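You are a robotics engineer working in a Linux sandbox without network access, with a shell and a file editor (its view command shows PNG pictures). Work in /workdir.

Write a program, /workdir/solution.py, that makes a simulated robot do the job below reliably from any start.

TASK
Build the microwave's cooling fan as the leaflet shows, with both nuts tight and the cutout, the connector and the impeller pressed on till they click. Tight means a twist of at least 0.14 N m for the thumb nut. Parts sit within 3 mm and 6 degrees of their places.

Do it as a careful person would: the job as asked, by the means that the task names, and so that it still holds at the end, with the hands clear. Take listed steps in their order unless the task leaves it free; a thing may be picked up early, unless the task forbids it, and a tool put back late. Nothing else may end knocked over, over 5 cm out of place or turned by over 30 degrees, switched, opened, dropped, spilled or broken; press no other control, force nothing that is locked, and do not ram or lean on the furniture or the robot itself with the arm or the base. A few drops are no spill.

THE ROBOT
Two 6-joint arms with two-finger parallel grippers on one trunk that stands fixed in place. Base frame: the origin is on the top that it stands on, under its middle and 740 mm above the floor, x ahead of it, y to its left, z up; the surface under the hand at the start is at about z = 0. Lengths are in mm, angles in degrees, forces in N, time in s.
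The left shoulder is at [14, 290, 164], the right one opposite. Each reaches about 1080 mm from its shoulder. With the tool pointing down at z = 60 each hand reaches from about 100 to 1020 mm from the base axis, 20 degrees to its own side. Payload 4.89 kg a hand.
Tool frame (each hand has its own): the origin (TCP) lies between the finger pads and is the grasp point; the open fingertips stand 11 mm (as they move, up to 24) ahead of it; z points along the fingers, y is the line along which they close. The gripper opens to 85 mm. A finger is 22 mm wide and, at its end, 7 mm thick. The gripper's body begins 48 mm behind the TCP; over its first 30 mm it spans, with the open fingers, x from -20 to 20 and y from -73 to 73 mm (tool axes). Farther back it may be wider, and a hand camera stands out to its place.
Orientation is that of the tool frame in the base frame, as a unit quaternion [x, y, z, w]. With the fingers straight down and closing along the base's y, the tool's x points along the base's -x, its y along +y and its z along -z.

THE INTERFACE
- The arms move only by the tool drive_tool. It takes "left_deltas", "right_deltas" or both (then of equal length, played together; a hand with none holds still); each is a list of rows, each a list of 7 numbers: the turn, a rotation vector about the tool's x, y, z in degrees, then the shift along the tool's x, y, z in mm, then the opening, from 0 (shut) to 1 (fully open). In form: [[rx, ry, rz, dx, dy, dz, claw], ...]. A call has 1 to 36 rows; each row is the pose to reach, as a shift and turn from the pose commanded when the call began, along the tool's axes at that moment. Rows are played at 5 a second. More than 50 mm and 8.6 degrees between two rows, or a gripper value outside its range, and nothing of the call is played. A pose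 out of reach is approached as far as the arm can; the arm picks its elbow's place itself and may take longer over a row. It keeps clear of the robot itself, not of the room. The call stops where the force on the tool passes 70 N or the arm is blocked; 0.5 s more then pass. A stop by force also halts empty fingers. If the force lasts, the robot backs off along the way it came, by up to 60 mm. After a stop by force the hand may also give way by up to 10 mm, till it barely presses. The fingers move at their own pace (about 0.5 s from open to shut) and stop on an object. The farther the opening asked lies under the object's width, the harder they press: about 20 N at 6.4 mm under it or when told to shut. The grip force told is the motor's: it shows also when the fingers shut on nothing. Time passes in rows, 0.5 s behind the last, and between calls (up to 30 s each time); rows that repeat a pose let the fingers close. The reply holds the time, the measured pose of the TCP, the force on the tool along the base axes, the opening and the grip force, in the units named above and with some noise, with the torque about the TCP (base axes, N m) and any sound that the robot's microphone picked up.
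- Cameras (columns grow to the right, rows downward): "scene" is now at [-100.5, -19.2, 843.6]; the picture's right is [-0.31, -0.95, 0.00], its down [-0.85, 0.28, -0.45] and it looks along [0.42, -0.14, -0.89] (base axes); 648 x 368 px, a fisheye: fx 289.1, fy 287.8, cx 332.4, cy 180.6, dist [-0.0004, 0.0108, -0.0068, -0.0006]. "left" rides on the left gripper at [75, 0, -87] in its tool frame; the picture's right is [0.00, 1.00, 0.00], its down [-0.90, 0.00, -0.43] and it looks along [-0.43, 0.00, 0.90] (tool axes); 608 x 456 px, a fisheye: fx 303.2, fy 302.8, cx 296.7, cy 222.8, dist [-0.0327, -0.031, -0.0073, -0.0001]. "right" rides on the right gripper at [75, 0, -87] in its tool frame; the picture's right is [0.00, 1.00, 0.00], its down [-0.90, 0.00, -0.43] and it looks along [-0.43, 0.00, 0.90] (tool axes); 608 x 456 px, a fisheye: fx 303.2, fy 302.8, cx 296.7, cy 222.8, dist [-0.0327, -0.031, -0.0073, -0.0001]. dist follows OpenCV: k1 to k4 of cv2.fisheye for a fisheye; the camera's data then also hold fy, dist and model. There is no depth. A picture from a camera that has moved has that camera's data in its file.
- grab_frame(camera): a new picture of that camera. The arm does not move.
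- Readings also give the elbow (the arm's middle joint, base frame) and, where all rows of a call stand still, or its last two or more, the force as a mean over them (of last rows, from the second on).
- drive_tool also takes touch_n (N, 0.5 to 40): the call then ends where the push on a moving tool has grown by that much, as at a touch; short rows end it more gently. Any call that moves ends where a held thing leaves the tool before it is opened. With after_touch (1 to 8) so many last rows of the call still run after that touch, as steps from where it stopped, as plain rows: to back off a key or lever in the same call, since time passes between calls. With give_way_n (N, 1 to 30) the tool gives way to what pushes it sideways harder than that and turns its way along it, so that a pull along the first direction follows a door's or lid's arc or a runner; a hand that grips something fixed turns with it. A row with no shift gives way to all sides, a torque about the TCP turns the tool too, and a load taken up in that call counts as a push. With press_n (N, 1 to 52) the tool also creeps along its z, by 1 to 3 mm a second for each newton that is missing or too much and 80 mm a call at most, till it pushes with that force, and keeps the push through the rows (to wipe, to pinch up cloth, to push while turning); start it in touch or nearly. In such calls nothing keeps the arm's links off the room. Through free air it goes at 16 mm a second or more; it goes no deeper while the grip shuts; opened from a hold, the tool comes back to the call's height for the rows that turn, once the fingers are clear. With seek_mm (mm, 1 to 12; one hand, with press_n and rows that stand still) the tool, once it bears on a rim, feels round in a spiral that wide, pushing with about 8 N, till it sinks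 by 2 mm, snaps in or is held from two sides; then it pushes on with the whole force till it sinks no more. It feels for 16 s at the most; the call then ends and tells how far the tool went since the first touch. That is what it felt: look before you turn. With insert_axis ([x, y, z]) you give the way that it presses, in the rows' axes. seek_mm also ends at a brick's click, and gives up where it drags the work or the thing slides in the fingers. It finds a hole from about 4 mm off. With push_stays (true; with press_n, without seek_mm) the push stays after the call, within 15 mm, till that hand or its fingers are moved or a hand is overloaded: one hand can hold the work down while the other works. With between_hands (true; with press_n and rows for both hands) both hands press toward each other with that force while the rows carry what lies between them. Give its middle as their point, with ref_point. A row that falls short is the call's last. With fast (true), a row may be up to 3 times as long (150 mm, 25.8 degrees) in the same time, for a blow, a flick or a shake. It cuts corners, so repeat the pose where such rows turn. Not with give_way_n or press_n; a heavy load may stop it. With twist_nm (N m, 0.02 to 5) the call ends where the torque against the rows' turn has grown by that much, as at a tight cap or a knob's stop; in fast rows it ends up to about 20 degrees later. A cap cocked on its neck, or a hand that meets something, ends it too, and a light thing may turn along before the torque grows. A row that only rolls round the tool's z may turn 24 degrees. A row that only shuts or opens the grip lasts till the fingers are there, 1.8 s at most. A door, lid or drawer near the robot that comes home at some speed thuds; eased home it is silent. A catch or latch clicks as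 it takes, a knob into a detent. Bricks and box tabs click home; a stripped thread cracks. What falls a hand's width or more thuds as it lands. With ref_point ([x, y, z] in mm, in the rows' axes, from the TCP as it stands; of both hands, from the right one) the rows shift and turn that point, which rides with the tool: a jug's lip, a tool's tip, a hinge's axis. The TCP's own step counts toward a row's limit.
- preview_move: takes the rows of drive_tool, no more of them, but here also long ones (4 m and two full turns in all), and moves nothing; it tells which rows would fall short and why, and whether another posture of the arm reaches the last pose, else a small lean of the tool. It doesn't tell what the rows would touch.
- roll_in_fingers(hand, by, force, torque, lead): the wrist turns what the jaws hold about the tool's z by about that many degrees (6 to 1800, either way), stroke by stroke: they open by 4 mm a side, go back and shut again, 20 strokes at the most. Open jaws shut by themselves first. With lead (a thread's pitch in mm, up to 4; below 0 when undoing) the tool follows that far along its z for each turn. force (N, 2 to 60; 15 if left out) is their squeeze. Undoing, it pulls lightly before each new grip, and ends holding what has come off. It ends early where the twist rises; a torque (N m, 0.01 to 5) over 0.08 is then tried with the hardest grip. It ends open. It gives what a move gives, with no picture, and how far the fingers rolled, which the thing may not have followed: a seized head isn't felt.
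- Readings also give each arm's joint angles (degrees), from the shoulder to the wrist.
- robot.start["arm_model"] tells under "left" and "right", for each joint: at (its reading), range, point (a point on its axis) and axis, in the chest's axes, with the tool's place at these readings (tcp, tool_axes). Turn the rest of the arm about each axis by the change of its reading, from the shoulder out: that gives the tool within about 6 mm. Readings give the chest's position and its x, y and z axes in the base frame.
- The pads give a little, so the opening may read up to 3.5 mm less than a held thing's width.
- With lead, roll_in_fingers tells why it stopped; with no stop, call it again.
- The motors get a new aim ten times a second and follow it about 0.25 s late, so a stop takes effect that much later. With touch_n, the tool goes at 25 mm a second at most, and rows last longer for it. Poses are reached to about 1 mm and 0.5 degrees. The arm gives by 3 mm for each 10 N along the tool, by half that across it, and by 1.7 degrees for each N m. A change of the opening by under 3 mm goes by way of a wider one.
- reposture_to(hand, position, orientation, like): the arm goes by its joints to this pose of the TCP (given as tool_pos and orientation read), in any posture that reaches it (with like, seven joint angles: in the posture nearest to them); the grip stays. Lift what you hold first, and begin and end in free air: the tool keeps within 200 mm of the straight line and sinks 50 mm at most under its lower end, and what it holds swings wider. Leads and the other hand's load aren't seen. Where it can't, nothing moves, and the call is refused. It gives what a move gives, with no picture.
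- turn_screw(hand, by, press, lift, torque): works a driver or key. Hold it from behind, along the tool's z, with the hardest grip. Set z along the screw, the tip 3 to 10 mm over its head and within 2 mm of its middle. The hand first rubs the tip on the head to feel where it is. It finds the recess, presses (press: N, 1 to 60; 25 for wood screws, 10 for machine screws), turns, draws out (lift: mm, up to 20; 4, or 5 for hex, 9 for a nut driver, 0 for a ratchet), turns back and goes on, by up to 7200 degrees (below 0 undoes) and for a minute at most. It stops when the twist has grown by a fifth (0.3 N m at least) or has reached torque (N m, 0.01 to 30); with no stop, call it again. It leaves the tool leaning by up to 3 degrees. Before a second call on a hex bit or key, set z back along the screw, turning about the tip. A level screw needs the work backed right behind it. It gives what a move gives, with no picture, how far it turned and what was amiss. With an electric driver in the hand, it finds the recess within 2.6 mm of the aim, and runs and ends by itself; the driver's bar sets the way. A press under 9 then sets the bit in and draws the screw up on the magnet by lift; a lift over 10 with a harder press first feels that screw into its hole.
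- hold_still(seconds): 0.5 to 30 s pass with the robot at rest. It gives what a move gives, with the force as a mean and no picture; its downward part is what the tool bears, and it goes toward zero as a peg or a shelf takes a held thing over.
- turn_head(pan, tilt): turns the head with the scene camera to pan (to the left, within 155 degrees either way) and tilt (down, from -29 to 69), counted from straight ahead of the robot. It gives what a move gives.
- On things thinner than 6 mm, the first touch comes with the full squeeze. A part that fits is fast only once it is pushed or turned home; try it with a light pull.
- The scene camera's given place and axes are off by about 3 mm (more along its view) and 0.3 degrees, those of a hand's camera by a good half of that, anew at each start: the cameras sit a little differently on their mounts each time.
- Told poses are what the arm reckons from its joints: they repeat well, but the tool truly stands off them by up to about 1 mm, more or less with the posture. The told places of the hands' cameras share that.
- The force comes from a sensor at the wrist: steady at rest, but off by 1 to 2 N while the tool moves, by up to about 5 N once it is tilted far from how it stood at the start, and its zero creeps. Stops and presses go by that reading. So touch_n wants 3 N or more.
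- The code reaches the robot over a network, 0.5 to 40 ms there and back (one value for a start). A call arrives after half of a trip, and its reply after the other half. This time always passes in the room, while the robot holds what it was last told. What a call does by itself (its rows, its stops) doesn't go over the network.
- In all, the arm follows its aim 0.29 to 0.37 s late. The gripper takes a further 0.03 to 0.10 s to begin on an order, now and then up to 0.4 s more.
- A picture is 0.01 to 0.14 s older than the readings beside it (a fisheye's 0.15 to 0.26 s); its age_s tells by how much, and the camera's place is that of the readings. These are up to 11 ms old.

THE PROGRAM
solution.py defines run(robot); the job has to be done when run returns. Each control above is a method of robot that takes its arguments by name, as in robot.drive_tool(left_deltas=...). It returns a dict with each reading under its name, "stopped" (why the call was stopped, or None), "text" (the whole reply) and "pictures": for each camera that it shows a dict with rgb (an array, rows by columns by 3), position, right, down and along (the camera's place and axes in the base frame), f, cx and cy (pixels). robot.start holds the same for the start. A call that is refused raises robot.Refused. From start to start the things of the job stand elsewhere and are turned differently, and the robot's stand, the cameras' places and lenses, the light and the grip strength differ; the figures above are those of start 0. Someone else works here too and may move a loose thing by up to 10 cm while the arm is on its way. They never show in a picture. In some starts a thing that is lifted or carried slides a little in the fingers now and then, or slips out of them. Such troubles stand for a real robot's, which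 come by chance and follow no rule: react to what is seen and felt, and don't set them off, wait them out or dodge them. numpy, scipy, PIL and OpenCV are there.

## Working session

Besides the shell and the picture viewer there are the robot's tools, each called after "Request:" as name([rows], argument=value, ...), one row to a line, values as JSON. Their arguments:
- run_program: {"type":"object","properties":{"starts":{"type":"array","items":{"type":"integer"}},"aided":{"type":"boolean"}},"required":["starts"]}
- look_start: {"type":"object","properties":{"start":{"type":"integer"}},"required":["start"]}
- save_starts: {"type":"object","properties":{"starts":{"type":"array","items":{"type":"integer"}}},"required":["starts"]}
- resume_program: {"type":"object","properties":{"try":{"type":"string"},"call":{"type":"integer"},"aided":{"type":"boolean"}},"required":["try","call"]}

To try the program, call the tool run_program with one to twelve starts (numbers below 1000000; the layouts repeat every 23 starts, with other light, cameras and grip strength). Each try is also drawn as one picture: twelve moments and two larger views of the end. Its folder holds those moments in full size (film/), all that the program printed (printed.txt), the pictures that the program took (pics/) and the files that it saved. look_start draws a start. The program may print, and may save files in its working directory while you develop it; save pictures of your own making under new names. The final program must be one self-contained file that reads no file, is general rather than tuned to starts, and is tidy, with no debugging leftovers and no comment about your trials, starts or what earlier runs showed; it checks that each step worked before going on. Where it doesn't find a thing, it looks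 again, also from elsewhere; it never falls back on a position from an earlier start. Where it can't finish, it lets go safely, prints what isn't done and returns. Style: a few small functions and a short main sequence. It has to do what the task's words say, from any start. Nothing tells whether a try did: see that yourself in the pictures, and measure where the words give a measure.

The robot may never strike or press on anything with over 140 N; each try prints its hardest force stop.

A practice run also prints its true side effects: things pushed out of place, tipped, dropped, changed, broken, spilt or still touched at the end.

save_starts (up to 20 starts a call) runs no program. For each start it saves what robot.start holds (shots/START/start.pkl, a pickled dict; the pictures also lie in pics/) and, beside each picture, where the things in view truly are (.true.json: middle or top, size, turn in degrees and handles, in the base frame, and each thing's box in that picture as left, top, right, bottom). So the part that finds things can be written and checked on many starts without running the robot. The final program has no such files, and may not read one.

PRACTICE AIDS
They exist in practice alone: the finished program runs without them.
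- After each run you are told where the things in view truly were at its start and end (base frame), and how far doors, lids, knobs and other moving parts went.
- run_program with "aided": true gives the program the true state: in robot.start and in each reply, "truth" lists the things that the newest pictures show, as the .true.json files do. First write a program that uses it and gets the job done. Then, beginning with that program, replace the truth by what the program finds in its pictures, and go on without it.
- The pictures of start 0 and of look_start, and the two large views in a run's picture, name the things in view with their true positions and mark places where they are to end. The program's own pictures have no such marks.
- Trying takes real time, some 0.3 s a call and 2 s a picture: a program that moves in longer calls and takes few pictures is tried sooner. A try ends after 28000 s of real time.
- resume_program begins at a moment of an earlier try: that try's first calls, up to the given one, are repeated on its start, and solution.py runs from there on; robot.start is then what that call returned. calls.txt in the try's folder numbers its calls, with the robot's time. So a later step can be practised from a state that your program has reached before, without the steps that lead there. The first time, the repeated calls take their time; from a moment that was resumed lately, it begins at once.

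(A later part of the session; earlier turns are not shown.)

View /workdir/v/w.png

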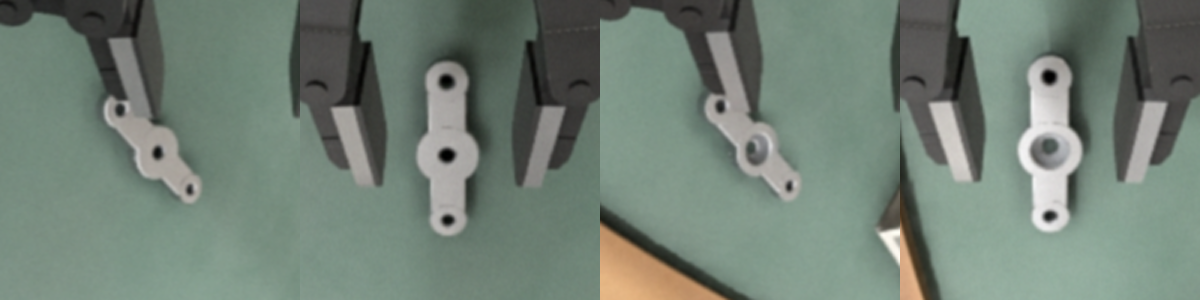

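```bash
cd /workdir && wc -l src/*.py && cat src/a_geom.py src/b_edges.py src/c_parts.py
```

```text
   60 src/a_geom.py
  271 src/b_edges.py
  140 src/c_parts.py
  222 src/d_find.py
  237 src/e_hand.py
   72 src/f_plan.py
  138 src/g_bench.py
  334 src/h_work.py
 1474 total
"""Builds the microwave's cooling fan with two arms, guided by the hand cameras and by touch."""
import collections
import contextlib
import functools
import itertools

import cv2
import numpy as np
from scipy import ndimage
from scipy.spatial import KDTree
from scipy.spatial.transform import Rotation

# ---------------------------------------------------------------- poses (4 x 4 matrices, mm and degrees)


def pose(at=(0, 0, 0), yaw=0.0, turn=None):
    """The pose at a point, turned about z by yaw, or by the rotation vector turn."""
    T = np.eye(4)
    T[:3, :3] = cv2.Rodrigues(np.radians((0, 0, yaw) if turn is None else turn))[0]
    T[:3, 3] = at
    return T


DOWN = pose(turn=(0, 180, 0))
inv = np.linalg.inv
norm = np.linalg.norm


def apply(T, points):
    return np.asarray(points, float) @ T[:3, :3].T + T[:3, 3]


def shifted(T, x=0.0, y=0.0, z=0.0):
    return pose((x, y, z)) @ T


def turn_of(T):
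    return Rotation.from_matrix(T[:3, :3]).as_rotvec(degrees=True)


def yaw_of(T):
    return np.degrees(np.arctan2(-T[0, 1], T[1, 1]))


def bearing(way):
    return np.degrees(np.arctan2(way[1], way[0]))


def tilt_of(T):
    return np.degrees(np.arccos(np.clip(T[2, 2], -1, 1)))


def wrap(angle, period=360):
    return (angle + period / 2) % period - period / 2


def unit(angle):
    return np.stack([np.cos(np.radians(angle)), np.sin(np.radians(angle)), 0 * np.asarray(angle)], -1)


# ---------------------------------------------------------------- shapes and their fit to pictures


class Shape:
    """A thing made of upright tubes (x, y, inner radius, outer radius, z0, z1), boxes
    (x0, x1, y0, y1, z0, z1) and further lines, with points along its edges."""

    def __init__(self, tubes=(), boxes=(), lines=(), step=1.5, sheets=()):
        self.tubes, self.boxes, self.step = tubes, boxes, step
        lines = list(lines)
        for x, y, inner, outer, z0, z1 in tubes:
            lines += [circle(x, y, outer, z0), circle(x, y, outer, z1)] + [circle(x, y, inner, z1)] * bool(inner)
        for x0, x1, y0, y1, z0, z1 in boxes:
            lines += [oblong(x0, x1, y0, y1, z) for z in (z0, z1)]
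            lines += [[(x, y, z0), (x, y, z1)] for x in (x0, x1) for y in (y0, y1)]
        self.points, self.tangents = self.sample(lines)
        self.size = norm(np.ptp(self.points, axis=0))
        low, high = self.points.min(0), self.points.max(0)
        self.middle = np.r_[self.points[:, :2].mean(0), (low[2] + high[2]) / 2]
        grid = np.mgrid[tuple(slice(a + 0.1, b, 3) for a, b in zip(low, high))].reshape(3, -1).T
        self.cloud = np.vstack([self.points, *sheets, grid[self.holds(grid, 0) & ~self.holds(grid, -3)]])

    def sample(self, lines):
        points, tangents = [np.zeros((0, 3))], [np.zeros((0, 3))]
        for line in map(np.array, lines):
            run = np.r_[0, np.cumsum(norm(np.diff(line, axis=0), axis=1))]
            count = max(int(run[-1] / self.step + 0.37), 1)
            at = (np.arange(count) + 0.5) * run[-1] / count
            a, b = (np.stack([np.interp(at + d, run, c) for c in line.T], 1) for d in (-0.05, 0.05))
            points.append((a + b) / 2)
            tangents.append((b - a) * 10)
        return np.vstack(points), np.vstack(tangents)

    def holds(self, points, margin=-0.25):
        """Which points lie within the shape, grown by the margin."""
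        x, y, z = np.moveaxis(points, -1, 0)
        hit = np.zeros(x.shape, bool)
        for cx, cy, inner, outer, z0, z1 in self.tubes:
            r = np.hypot(x - cx, y - cy)
            hit |= (r < outer + margin) & (r > inner - margin - (inner == 0)) & (z > z0 - margin) & (z < z1 + margin)
        for x0, x1, y0, y1, z0, z1 in self.boxes:
            hit |= ((x > x0 - margin) & (x < x1 + margin) & (y > y0 - margin) & (y < y1 + margin)
                    & (z > z0 - margin) & (z < z1 + margin))
        return hit

    def hides(self, points, eye):
        """Which points the shape hides from the eye."""
        way = eye - points
        way /= norm(way, axis=1, keepdims=True)
        return self.holds(points[:, None] + way[:, None] * (np.linspace(0, 1, 48) ** 2 * self.size)[:, None]).any(1)

    def edges(self, eye):
        """Points and tangents of all edges, with the tubes' outlines as the eye sees them."""
        lines = []
        for x, y, _, r, z0, z1 in self.tubes:
            toward = np.degrees(np.arctan2(eye[1] - y, eye[0] - x))
            spread = np.degrees(np.arccos(min(r / (np.hypot(eye[0] - x, eye[1] - y) + 1e-6), 1)))
            lines += [[r * unit(toward + s) + (x, y, z) for z in (z0, z1)] for s in (spread, -spread)]
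        points, tangents = self.sample(lines)
        return np.vstack([self.points, points]), np.vstack([self.tangents, tangents])


class Turned(Shape):
    """A shape at the pose T."""

    def __init__(self, shape, T):
        self.shape, self.T, self.size = shape, T, shape.size
        self.points, self.cloud, self.middle = (apply(T, points) for points in (shape.points, shape.cloud, shape.middle))

    def holds(self, points):
        return self.shape.holds(apply(inv(self.T), points))

    def edges(self, eye):
        points, tangents = self.shape.edges(apply(inv(self.T), eye))
        return apply(self.T, points), tangents @ self.T[:3, :3].T


def circle(x, y, r, z, start=0, end=360):
    return r * unit(np.linspace(start, end, 73)) + (x, y, z)


def oblong(x0, x1, y0, y1, z):
    return [(x0, y0, z), (x1, y0, z), (x1, y1, z), (x0, y1, z), (x0, y0, z)]


def fingertip(opening):
    """How far the fingertips stand ahead of the tool's origin."""
    return np.sqrt(57.15 ** 2 - (opening / 2 - 4.9) ** 2) - 32.8


def gripper_boxes(opening):
    """Boxes round the pads, the fingers, their links and the palm, in the tool frame."""
    y, tip = opening / 2, fingertip(opening)
    half = [(11, y, y + 7.5, tip - 38, tip), (11, y + 7, y + 14, tip - 45, tip - 18), (14, y, y + 32, tip - 58, tip - 33),
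            (20, y / 2, y / 2 + 50, -62, tip - 50), (24, 0, 60, -80, -48)]
    return [(-x, x, *sorted((s * y0, s * y1)), z0, z1) for x, y0, y1, z0, z1 in half for s in (1, -1)]


def corners(box):
    return np.array([(x, y, z) for x in box[:2] for y in box[2:4] for z in box[4:]], float)


THING, GREY, BLACK, GOLD, RED, WOOD, EDGE = range(7)


class View:
    """A fisheye picture with the camera's pose and a mask of the pixels that the gripper leaves free."""

    def __init__(self, picture, mount=np.eye(4), tool=None, opening=0):
        self.lens = {key: picture[key] for key in ("f", "fy", "cx", "cy", "dist")}
        self.image = cv2.GaussianBlur(picture["rgb"].astype(np.float32), (0, 0), 0.6)
        axes = Rotation.from_matrix(np.stack([picture[key] for key in ("right", "down", "along")], 1))
        self.told = pose(picture["position"], turn=axes.as_rotvec(degrees=True))
        self.camera = self.told @ mount
        self.free = np.zeros(self.image.shape[:2], np.uint8)
        cv2.circle(self.free, (int(picture["cx"]), int(picture["cy"])), int(0.47 * self.free.shape[1]), 1, -1)
        self.free[:3] = self.free[-3:] = 0
        if tool is not None:
            self.free[-50:] = 0
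            for box in gripper_boxes(opening):
                hull = cv2.convexHull(self.pixels(apply(tool, corners(box))).round().astype(np.int32))
                cv2.fillConvexPoly(self.free, hull, 0)

    def grain(self):
        """For each pixel: how clear an edge runs there, with the doubled angle of its normal."""
        slope = np.stack(np.gradient(self.image, axis=(1, 0)), -1)
        grain = doubled(slope).sum(2) / ((slope ** 2).sum((2, 3))[..., None] + 6 ** 2)
        return cv2.GaussianBlur(grain * self.free[..., None], (0, 0), 1.0)

    def colours(self):
        """For each pixel, how far it is of each colour (0 to 255), judged against the mat. What is not mat is THING."""
        shades = np.log(self.image + 8)
        pixels = np.stack(np.mgrid[:shades.shape[1]:6, :shades.shape[0]:6], -1).reshape(-1, 2)
        sample = read(shades, pixels[self.sees(pixels) & (self.rays(pixels)[:, 2] < -0.6)])
        green = 2 * sample[:, 1] - sample[:, 0] - sample[:, 2]
        red, light, blue = np.moveaxis(shades - np.median(sample[green > np.percentile(green, 90) - 0.1], 0), -1, 0)
        red, blue = red - light, blue - light
        thing = np.max([ramp(red + blue, 0.04, 0.17), ramp(red, 0.08, 0.2), ramp(red, 0.03, 0.1) * ramp(light, 0.25, 0.45)], 0)
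        plain = thing * ramp(red - blue, 0.35, 0.15)
        black = plain * ramp(light, -0.25, -0.55)
        gold = ramp(blue, -0.2, -0.45) * thing
        ruby = ramp(red + blue, 0.35, 0.65)
        wood = ramp(red, 0.2, 0.3) * (1 - ruby) * ramp(blue, -0.5, -0.35)
        return (255 * np.dstack([thing, plain - black, black, gold, ruby, wood, norm(self.grain, axis=2)])).astype(np.uint8)

    def bend(self, angle):
        return np.polyval([*self.lens["dist"][::-1], 1], angle ** 2)

    def pixels(self, points):
        x, y, z = np.moveaxis(apply(inv(self.camera), points), -1, 0)
        r = np.hypot(x, y) + 1e-9
        angle = np.minimum(np.arctan2(r, z), 1.4)
        scale = angle * self.bend(angle) / r
        lens = self.lens
        return np.stack([lens["cx"] + lens["f"] * scale * x, lens["cy"] + lens["fy"] * scale * y], -1)

    def rays(self, pixels):
        lens = self.lens
        xy = (np.asarray(pixels, float) - (lens["cx"], lens["cy"])) / (lens["f"], lens["fy"])
        angle = r = norm(xy, axis=-1, keepdims=True) + 1e-9
        for _ in range(10):
            angle = r / self.bend(np.minimum(angle, 1.2))
        return np.concatenate([xy * np.sin(angle) / r, np.cos(angle)], -1) @ self.camera[:3, :3].T

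    def sees(self, pixels):
        return read(self.free, pixels, cv2.INTER_NEAREST) > 0


def read(image, pixels, how=cv2.INTER_LINEAR):
    """The image's values at a list or a table of pixels."""
    table = pixels.astype(np.float32).reshape(len(pixels), -1, 2)
    return cv2.remap(image, table, None, how).reshape(pixels.shape[:-1] + image.shape[2:])


def ramp(value, start, end):
    return np.clip((value - start) / (end - start), 0, 1)


def doubled(ways):
    x, y = ways[..., 0], ways[..., 1]
    return np.stack([x * x - y * y, 2 * x * y], -1)


def seek_edges(image, pixels, normals, reach):
    """For each pixel: how far along its normal the likeliest edge lies, and how clear that is (0 to 1)."""
    steps = np.arange(-reach - 1, reach + 1.01, 0.5)
    across = pixels[:, None] + steps[:, None] * normals[:, None]
    along = normals[:, None, ::-1] * (1, -1)
    profile = sum(read(image, across + d * along, cv2.INTER_CUBIC) for d in (-1, 0, 1)) / 3
    slope = norm(profile[:, 2:] - profile[:, :-2], axis=2)
    before, here, after, steps = slope[:, :-2], slope[:, 1:-1], slope[:, 2:], steps[2:-2]
    merit = ((here >= before) & (here > after)) * np.sqrt(here) * np.exp(-(steps / reach) ** 2)
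    best = np.arange(len(pixels)), merit.argmax(1)
    a, b, c = before[best], here[best], after[best]
    found = merit[best] > 0
    offset = steps[best[1]] + 0.25 * (a - c) / np.minimum(a - 2 * b + c, -1e-6)
    return found * offset, found * b ** 2 / (b ** 2 + 8 ** 2)


def outline(shape, T, view, covers=()):
    """The shape's edge points that the view shows, their pixels, the pixels' slopes by the points, and the normals."""
    eye = view.camera[:3, 3]
    points, tangents = shape.edges(apply(inv(T), eye))
    shown = view.sees(view.pixels(apply(T, points)))
    for cover, at in [(shape, T), *covers]:
        shown[shown] = ~cover.hides(apply(inv(at) @ T, points[shown]), apply(inv(at), eye))
    points, tangents = apply(T, points[shown]), tangents[shown] @ T[:3, :3].T
    pixels = view.pixels(points)
    slopes = np.stack([view.pixels(points + 0.01 * axis) - pixels for axis in np.eye(3)], 2) / 0.01
    along = np.einsum("nij,nj->ni", slopes, tangents)
    return points, pixels, slopes, along[:, ::-1] * (1, -1) / (norm(along, axis=1, keepdims=True) + 1e-9)


def scan(shape, poses, views, span, count=3, covers=()):
    """Shifts each of the poses about over the table, by up to the span; returns those that meet the most edges."""
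    shifts = np.mgrid[-span:span + 1, -span:span + 1, :1].reshape(3, -1).T
    scores = np.zeros((len(poses), len(shifts)))
    for (k, T), view in itertools.product(enumerate(poses), views):
        _, pixels, slopes, normals = outline(shape, T, view, covers)
        if len(pixels):
            grain = read(view.grain, pixels[:, None] + shifts @ slopes.transpose(0, 2, 1))
            scores[k] += np.einsum("nsk,nk->s", grain, doubled(normals)) / max(len(pixels), 20)
    cube = scores.reshape(len(poses), 2 * span + 1, -1)
    peaks = np.where(cube == ndimage.maximum_filter(cube, (1, 3, 3)), cube, -9).ravel().argsort()[::-1][:count]
    return [shifted(poses[peak // len(shifts)], *shifts[peak % len(shifts)]) for peak in peaks]


def edge_terms(shape, T, view, reach, covers):
    """Edge offsets in one view, their weights, and their slopes by a motion of the thing and of the camera."""
    points, pixels, slopes, normals = outline(shape, T, view, covers)
    if not len(points):
        return np.zeros(0), np.zeros(0), np.zeros((0, 12))
    offsets, weights = seek_edges(view.image, pixels, normals, reach)
    pull = np.einsum("ni,nij->nj", normals, slopes)

    def by_motion(frame):
        local = pull @ frame[:3, :3]
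        return np.hstack([local, np.radians(np.cross(apply(inv(frame), points), local))])

    return offsets, weights, np.hstack([by_motion(T), -by_motion(view.camera)])


def fit(shape, T, views, spread, reaches=(6, 4, 3, 2, 1.5, 1.5), covers=(), pivot=np.eye(4)):
    """Moves the pose T till the shape's edges lie on those in the views; returns it with the share of edges met.
    The spread tells how far it may shift and turn in the frame T @ pivot. With six figures more, the views'
    cameras are corrected on their mount too."""
    stiffness = 1 / np.r_[spread, np.zeros(12 - len(spread))].clip(1e-4) ** 2
    total, lever = np.zeros(12), np.eye(12)
    back = inv(pivot)[:3, :3]
    lever[:3, :3] = lever[3:6, 3:6] = back.T
    lever[:3, 3:6] = np.radians(np.cross(pivot[:3, 3], back).T)
    for reach in reaches:
        offsets, weights, slopes = map(np.concatenate, zip(*(edge_terms(shape, T, v, reach, covers) for v in views)))
        slopes, step = slopes @ lever, np.zeros(12)
        for _ in range(4):
            trust = weights / (1 + ((offsets - slopes @ step) / (0.3 * reach)) ** 2) ** 2
            step = np.linalg.solve(slopes.T @ (slopes * trust[:, None]) + np.diag(stiffness),
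                                   slopes.T @ (trust * offsets) - stiffness * total)
        total += step
        T = T @ pivot @ pose(step[:3], turn=step[3:6]) @ inv(pivot)
        for view in views if len(spread) > 6 else ():
            view.camera = view.camera @ pose(step[6:9], turn=step[9:])
    return T, np.sum(weights * (abs(offsets) < 1)) / max(len(offsets), 20)


def share_met(shape, T, view):
    return fit(shape, T, [view], (0.5, 0.5, 0.5), (2, 1.5))[1]


# ---------------------------------------------------------------- the fan's parts, each with its origin under its axis

PLATE_OUTLINE = np.vstack([circle(x, y, 8.2, 20, a, a + 90) for x, y, a in
                           ((57.8, 61.8, 0), (-69.8, 61.8, 90), (-69.8, -61.8, 180), (57.8, -61.8, 270))] + [[(66, 61.8, 20)]])
BASE = Shape(boxes=[(-86.8, 74.8, -84.6, 84.6, 0, 17.5), (34.4, 48.1, -15.8, 15.8, 20, 31)], lines=[PLATE_OUTLINE], step=3)
BRIDGE = Shape([(0, 0, 7.3, 12.5, 0, 8), (0, 30, 2.8, 8, 4, 8), (0, -30, 2.8, 8, 4, 8)],
               [(-7, 7, 10, 26.5, 4, 8), (-7, 7, -26.5, -10, 4, 8)])
BRIDGE_BACK = Shape([(0, 0, 3, 12.5, 0, 8), (30, 0, 2.8, 8, 0, 4), (-30, 0, 2.8, 8, 0, 4)],
                    [(10, 26.5, -7, 7, 0, 4), (-26.5, -10, -7, 7, 0, 4)])
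BUSH = Shape([(0, 0, 2.6, 7, 0, 11.6)], step=1)
SPACER = Shape([(0, 0, 2.7, 6, 0, 11.6)], step=1)
STATOR = Shape(boxes=[(-22, 50, -38, 38, 0, 16), (25.3, 56.3, 22.4, 25, -8.5, 23.7), (25.3, 56.3, -25, -22.4, -8.5, 23.7),
                      (27, 54, -22.6, 22.6, -6, 23.7), (29.7, 52.5, 2.5, 20.5, 23.7, 28), (29.7, 52.5, -20.5, -2.5, 23.7, 28)],
               lines=[circle(0, 0, 15.7, 16), circle(0, 30, 2.85, 16), circle(0, -30, 2.85, 16),
                      oblong(31.8, 50.4, 4.6, 18.4, 28), oblong(31.8, 50.4, -18.4, -4.6, 28)], step=2)
ROTOR = Shape([(0, 0, 0, 2.5, 0, 76), (0, 0, 0, 14.4, 17, 33.2), (0, 0, 0, 7.3, 33.2, 43)])
NUT = Shape([(0, 0, 2.9, 10.5, 6.1, 15), (0, 0, 0, 5, 0, 6.1)], step=1)
NUT_BACK = Shape([(0, 0, 0, 10.5, 0, 8.7), (0, 0, 2.7, 5, 8.7, 15)], step=1)
CUTOUT = Shape(boxes=[(-9, 9, -6.5, 6.5, 0, 16.7)], lines=[circle(0, 0, 4.5, 17.8)], step=1)
STUB = [(x, 0, 13.5) for x in (12, 14, 16)]
CONNECTOR = Shape(boxes=[(-9, 9, -6.7, 6.7, 0, 17.2)], step=1, sheets=[STUB])
BLADE = [r * unit(angle) + (0, 0, z) for r, angle, z in
         ((13, -28, 14.2), (46.5, -27.1, 14.3), (56.3, -13.6, 17.8), (56.3, 13.6, 24.8), (46.5, 27.1, 28.1), (13, 28, 28))]
IMPELLER = Shape([(0, 0, 0, 12.9, 12, 40), (0, 0, 0, 4.6, 0, 12)],
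                 lines=[apply(pose(yaw=yaw), BLADE) for yaw in range(0, 360, 72)], step=2,
                 sheets=[np.linspace(*apply(pose(yaw=yaw), [a, b]), 12) for yaw in range(0, 360, 72) for k in (0, 1)
                         for a, b in np.linspace((BLADE[k], BLADE[5 - k]), (BLADE[k + 1], BLADE[4 - k]), 10 - 7 * k)])
LEGS = 66.6 * unit(np.array([180, 60, -60]))
SHROUD = Shape([(0, 0, 58.7, 61.5, 78, 104)] + [(x, y, 0, 6.5, 0, 104) for x, y, _ in LEGS], step=3)


FIXTURE = Shape([(0, y, 0, 2.5, 20, 83) for y in (30, -30)] + [(x, y, 0, 2.5, 20, 33) for x, y, _ in LEGS],
                [(-87, 75, -85, 85, 15, 20), (34, 48, -16, 16, 20, 31), (44, 75, -115, -85, 0, 21), (-13, 13, -107, 107, 4, 9)],
                [oblong(-87, 75, -85, 85, z) for z in (0, 5, 10)], step=3)
FITTINGS = np.vstack([FIXTURE.cloud[FIXTURE.cloud[:, 2] > 21.5]] + [circle(x, y, 3, 21) for x in (54, -66) for y in (58, -58)])
LEAFLET = Shape(lines=[[(s / 2, -218, s * 0.866), (s / 2, 218, s * 0.866)] for s in range(0, 310, 6)], step=6)
LEAFLET_EDGE = Shape(lines=[[(40, -210, 69), (0, -210, 0), (0, 210, 0), (40, 210, 69)]], step=4)
POSTS = [Shape(lines=[circle(x, y, r, z) for z in range(0, 200, 5)], step=5)
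         for x, y, r in ((60, 420, 76), (60, -420, 76), (0, 0, 55))]


def lying(shape, tilt=0, roll=0, z=0, yaw=0):
    """The shape rolled about its axis, tipped about y, turned, and laid on the height z with its middle over the origin."""
    T = pose(yaw=yaw) @ pose(turn=(0, tilt, 0)) @ pose(yaw=roll)
    return shifted(T, *-apply(T, shape.middle)[:2], z - apply(T, shape.points)[:, 2].min())


# A way to take a part: the point that the fingertips reach down to, the tool's yaw, the width between the pads, a cost,
# and how far the tool may lean. A rough grip, which only serves to move the part, has the width that the fingers pass.
Grip = collections.namedtuple("Grip", "point yaw width cost rough lean", defaults=[0, 0, 45])


class Kind:
    """A sort of part: how many there are, its shape, the turn after which it looks the same (0 if it is round),
    the weights of its colours, its grips, how far the tool may lean to fit it, the ways it may lie
    (tilt, roll, height), its red spots, and points on the stub of its lead."""

    def __init__(self, name, count, shape, period, colours, grips, lean, rests=((0, 0, 0),), red=(), stub=()):
        self.name, self.count, self.shape, self.period, self.colours = name, count, shape, period, colours
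        self.grips, self.lean, self.red, self.stub = grips, lean, np.reshape(red, (-1, 3)), np.reshape(stub, (-1, 3))
        self.rests = [lying(shape, *rest) for rest in rests]
        self.spins = [pose(yaw=yaw) for yaw in range(0, 360, period or 15)]
        self.large, self.stride = shape.size > 90, min(600 / shape.size, 15)
        self.upright, self.falls, self.put = self, [], self.rests[0]

    def may_fall(self, shape, rest, period, width, flip, point=(0, 0, 1.8)):
        """Adds a way to lie after a fall, as a kind of its own that is put down tipped by the flip, nearer to upright."""
        shape = Turned(shape, lying(shape, *rest))
        grips = [Grip(point, yaw, width, 0, width, 60) for yaw in (0, 180)]
        fall = Kind(self.name, 0, shape, period, self.colours, grips, 0, stub=apply(shape.T, self.stub))
        fall.upright, fall.put = self, lying(shape, flip, z=6)
        self.falls.append(fall)


def askew(point, yaw, width, off, span):
    return [Grip(point, yaw + turn, width, abs(turn) / 4, span) for turn in (off, -off)]


def round_grips(z, width):
    """Grips on a small round part: in the middle of the pads, or near their edge."""
    return [Grip((x, 0, z), 0, width, abs(x), lean=15 if x else 45) for x in (0, 5, -5)]


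bridge = Kind("bearing bridge", 2, BRIDGE, 180, {GREY: 1, BLACK: 0.6},
              [Grip((0, 0, 1.8), 90, 25)]
              + [grip for off, span in ((22, 28), (45, 44), (66, 72)) for grip in askew((0, 0, 1.8), 90, 25, off, span)], 15)
bush = Kind("bronze bush", 2, BUSH, 0, {THING: 0.6, GOLD: 0.7, RED: -0.3}, round_grips(6.5, 14), 30)
spacer = Kind("nylon spacer", 4, SPACER, 0, {GREY: 1, GOLD: -1}, round_grips(3, 12), 45)
stator = Kind("stator", 1, STATOR, 360, {THING: 0.7, GOLD: -1, WOOD: -0.3},
              [Grip((18, 0, z), yaw, 76, z - 3) for yaw in (0, 180) for z in (3, 8)]
              + [Grip((17, 0, 7), yaw, 78.5, 10, 78.5) for yaw in (90, -90)], 0,
              [(-10, 0, 0), (0, 0, 10)], [(x, y, 26) for x in (31, 41, 51) for y in (4, 19)])
rotor = Kind("rotor", 1, ROTOR, 0, {GREY: 1, BLACK: 0.5}, [Grip((0, 0, 35.5), 0, 14.6, lean=30), Grip((0, 0, 46), 0, 5, 6)], 45,
             [(0, 0, 0), (0, 0, 10), (90, 0, 0)])
nut = Kind("thumb nut", 2, NUT, 0, {THING: 0.7, GOLD: 0.4, RED: -1, BLACK: -0.5, WOOD: -0.4},
           [Grip((0, 0, 8.5), 0, 20), Grip((5, 0, 1.8), 0, 20, 1, 20)], 0)
connector = Kind("motor connector", 1, CONNECTOR, 360, {BLACK: 1.1, GREY: 0.8},
                 [grip for yaw in (0, 180) for grip in (Grip((0, 0, 7), yaw, 13), *askew((0, 0, 7), yaw, 13, 25, 20))], 30, stub=STUB)
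cutout = Kind("thermal cutout", 1, CUTOUT, 180, {THING: 0.4, RED: 1},
              [Grip((0, 0, 7), 90, 18), Grip((0, 0, 7), 0, 13, 5), *askew((0, 0, 7), 0, 13, 30, 21)], 15)
impeller = Kind("impeller", 1, IMPELLER, 72, {GOLD: 0.6, THING: 0.5, WOOD: -0.3}, [Grip((0, 0, 31), yaw, 26) for yaw in (0, 24, 48)], 15,
                [(0, 0, 0), (0, 0, 10)])
shroud = Kind("fan shroud", 1, SHROUD, 120, {BLACK: 1.2, GREY: 0.4},
              [Grip(60.1 * unit(angle) + (0, 0, 95.5), angle + yaw, 2.5, abs(angle) / 10)
               for angle in (0, 15, -15, 30, -30) for yaw in (90, -90)], 15, [(0, 0, 0), (78, 0, 0), (78, 60, 0)])
KINDS = [impeller, stator, shroud, bridge, rotor, cutout, nut, connector, bush, spacer]

bridge.may_fall(BRIDGE_BACK, [0], 180, 25, -110, (-2, 0, 1.8))
bush.may_fall(BUSH, [90], 180, 14, -75)
spacer.may_fall(SPACER, [90], 180, 12, -75)
nut.may_fall(NUT, [90], 360, 20, -90, (5, 0, 4))
nut.may_fall(NUT_BACK, [0], 0, 20, -90)
cutout.may_fall(CUTOUT, [90], 360, 13, -90, (2, 0, 3))
cutout.may_fall(CUTOUT, [90, 90], 360, 18, -90, (2, 0, 3))
cutout.may_fall(CUTOUT, [180], 180, 13, -90, (2, 0, 3))
connector.may_fall(CONNECTOR, [90, 180], 360, 13, -90, (2, 0, 3))
connector.may_fall(CONNECTOR, [180, 180], 360, 13, -90, (2, 0, 3))
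connector.may_fall(CONNECTOR, [90, 90, 0, -90], 360, 17.5, -90, (1, 0, 3))
connector.may_fall(CONNECTOR, [90, -90, 0, 90], 360, 17.5, -90, (1, 0, 3))


class Part:
    """One part: its pose, how surely it was seen, the width by which it is held, and grasps that failed on it."""

    def __init__(self, kind, T, score=0.0, width=0.0, moved=False):
        self.kind, self.T, self.score, self.width = kind, T, score, width
        self.failed, self.moved = [], moved

    @property
    def cloud(self):
        return apply(self.T, self.kind.shape.cloud)

    @property
    def middle(self):
        return apply(self.T, self.kind.shape.middle)

    def failures(self, tool):
        return sum(norm(turn_of(inv(T) @ tool)) < 20 for T in self.failed)
```

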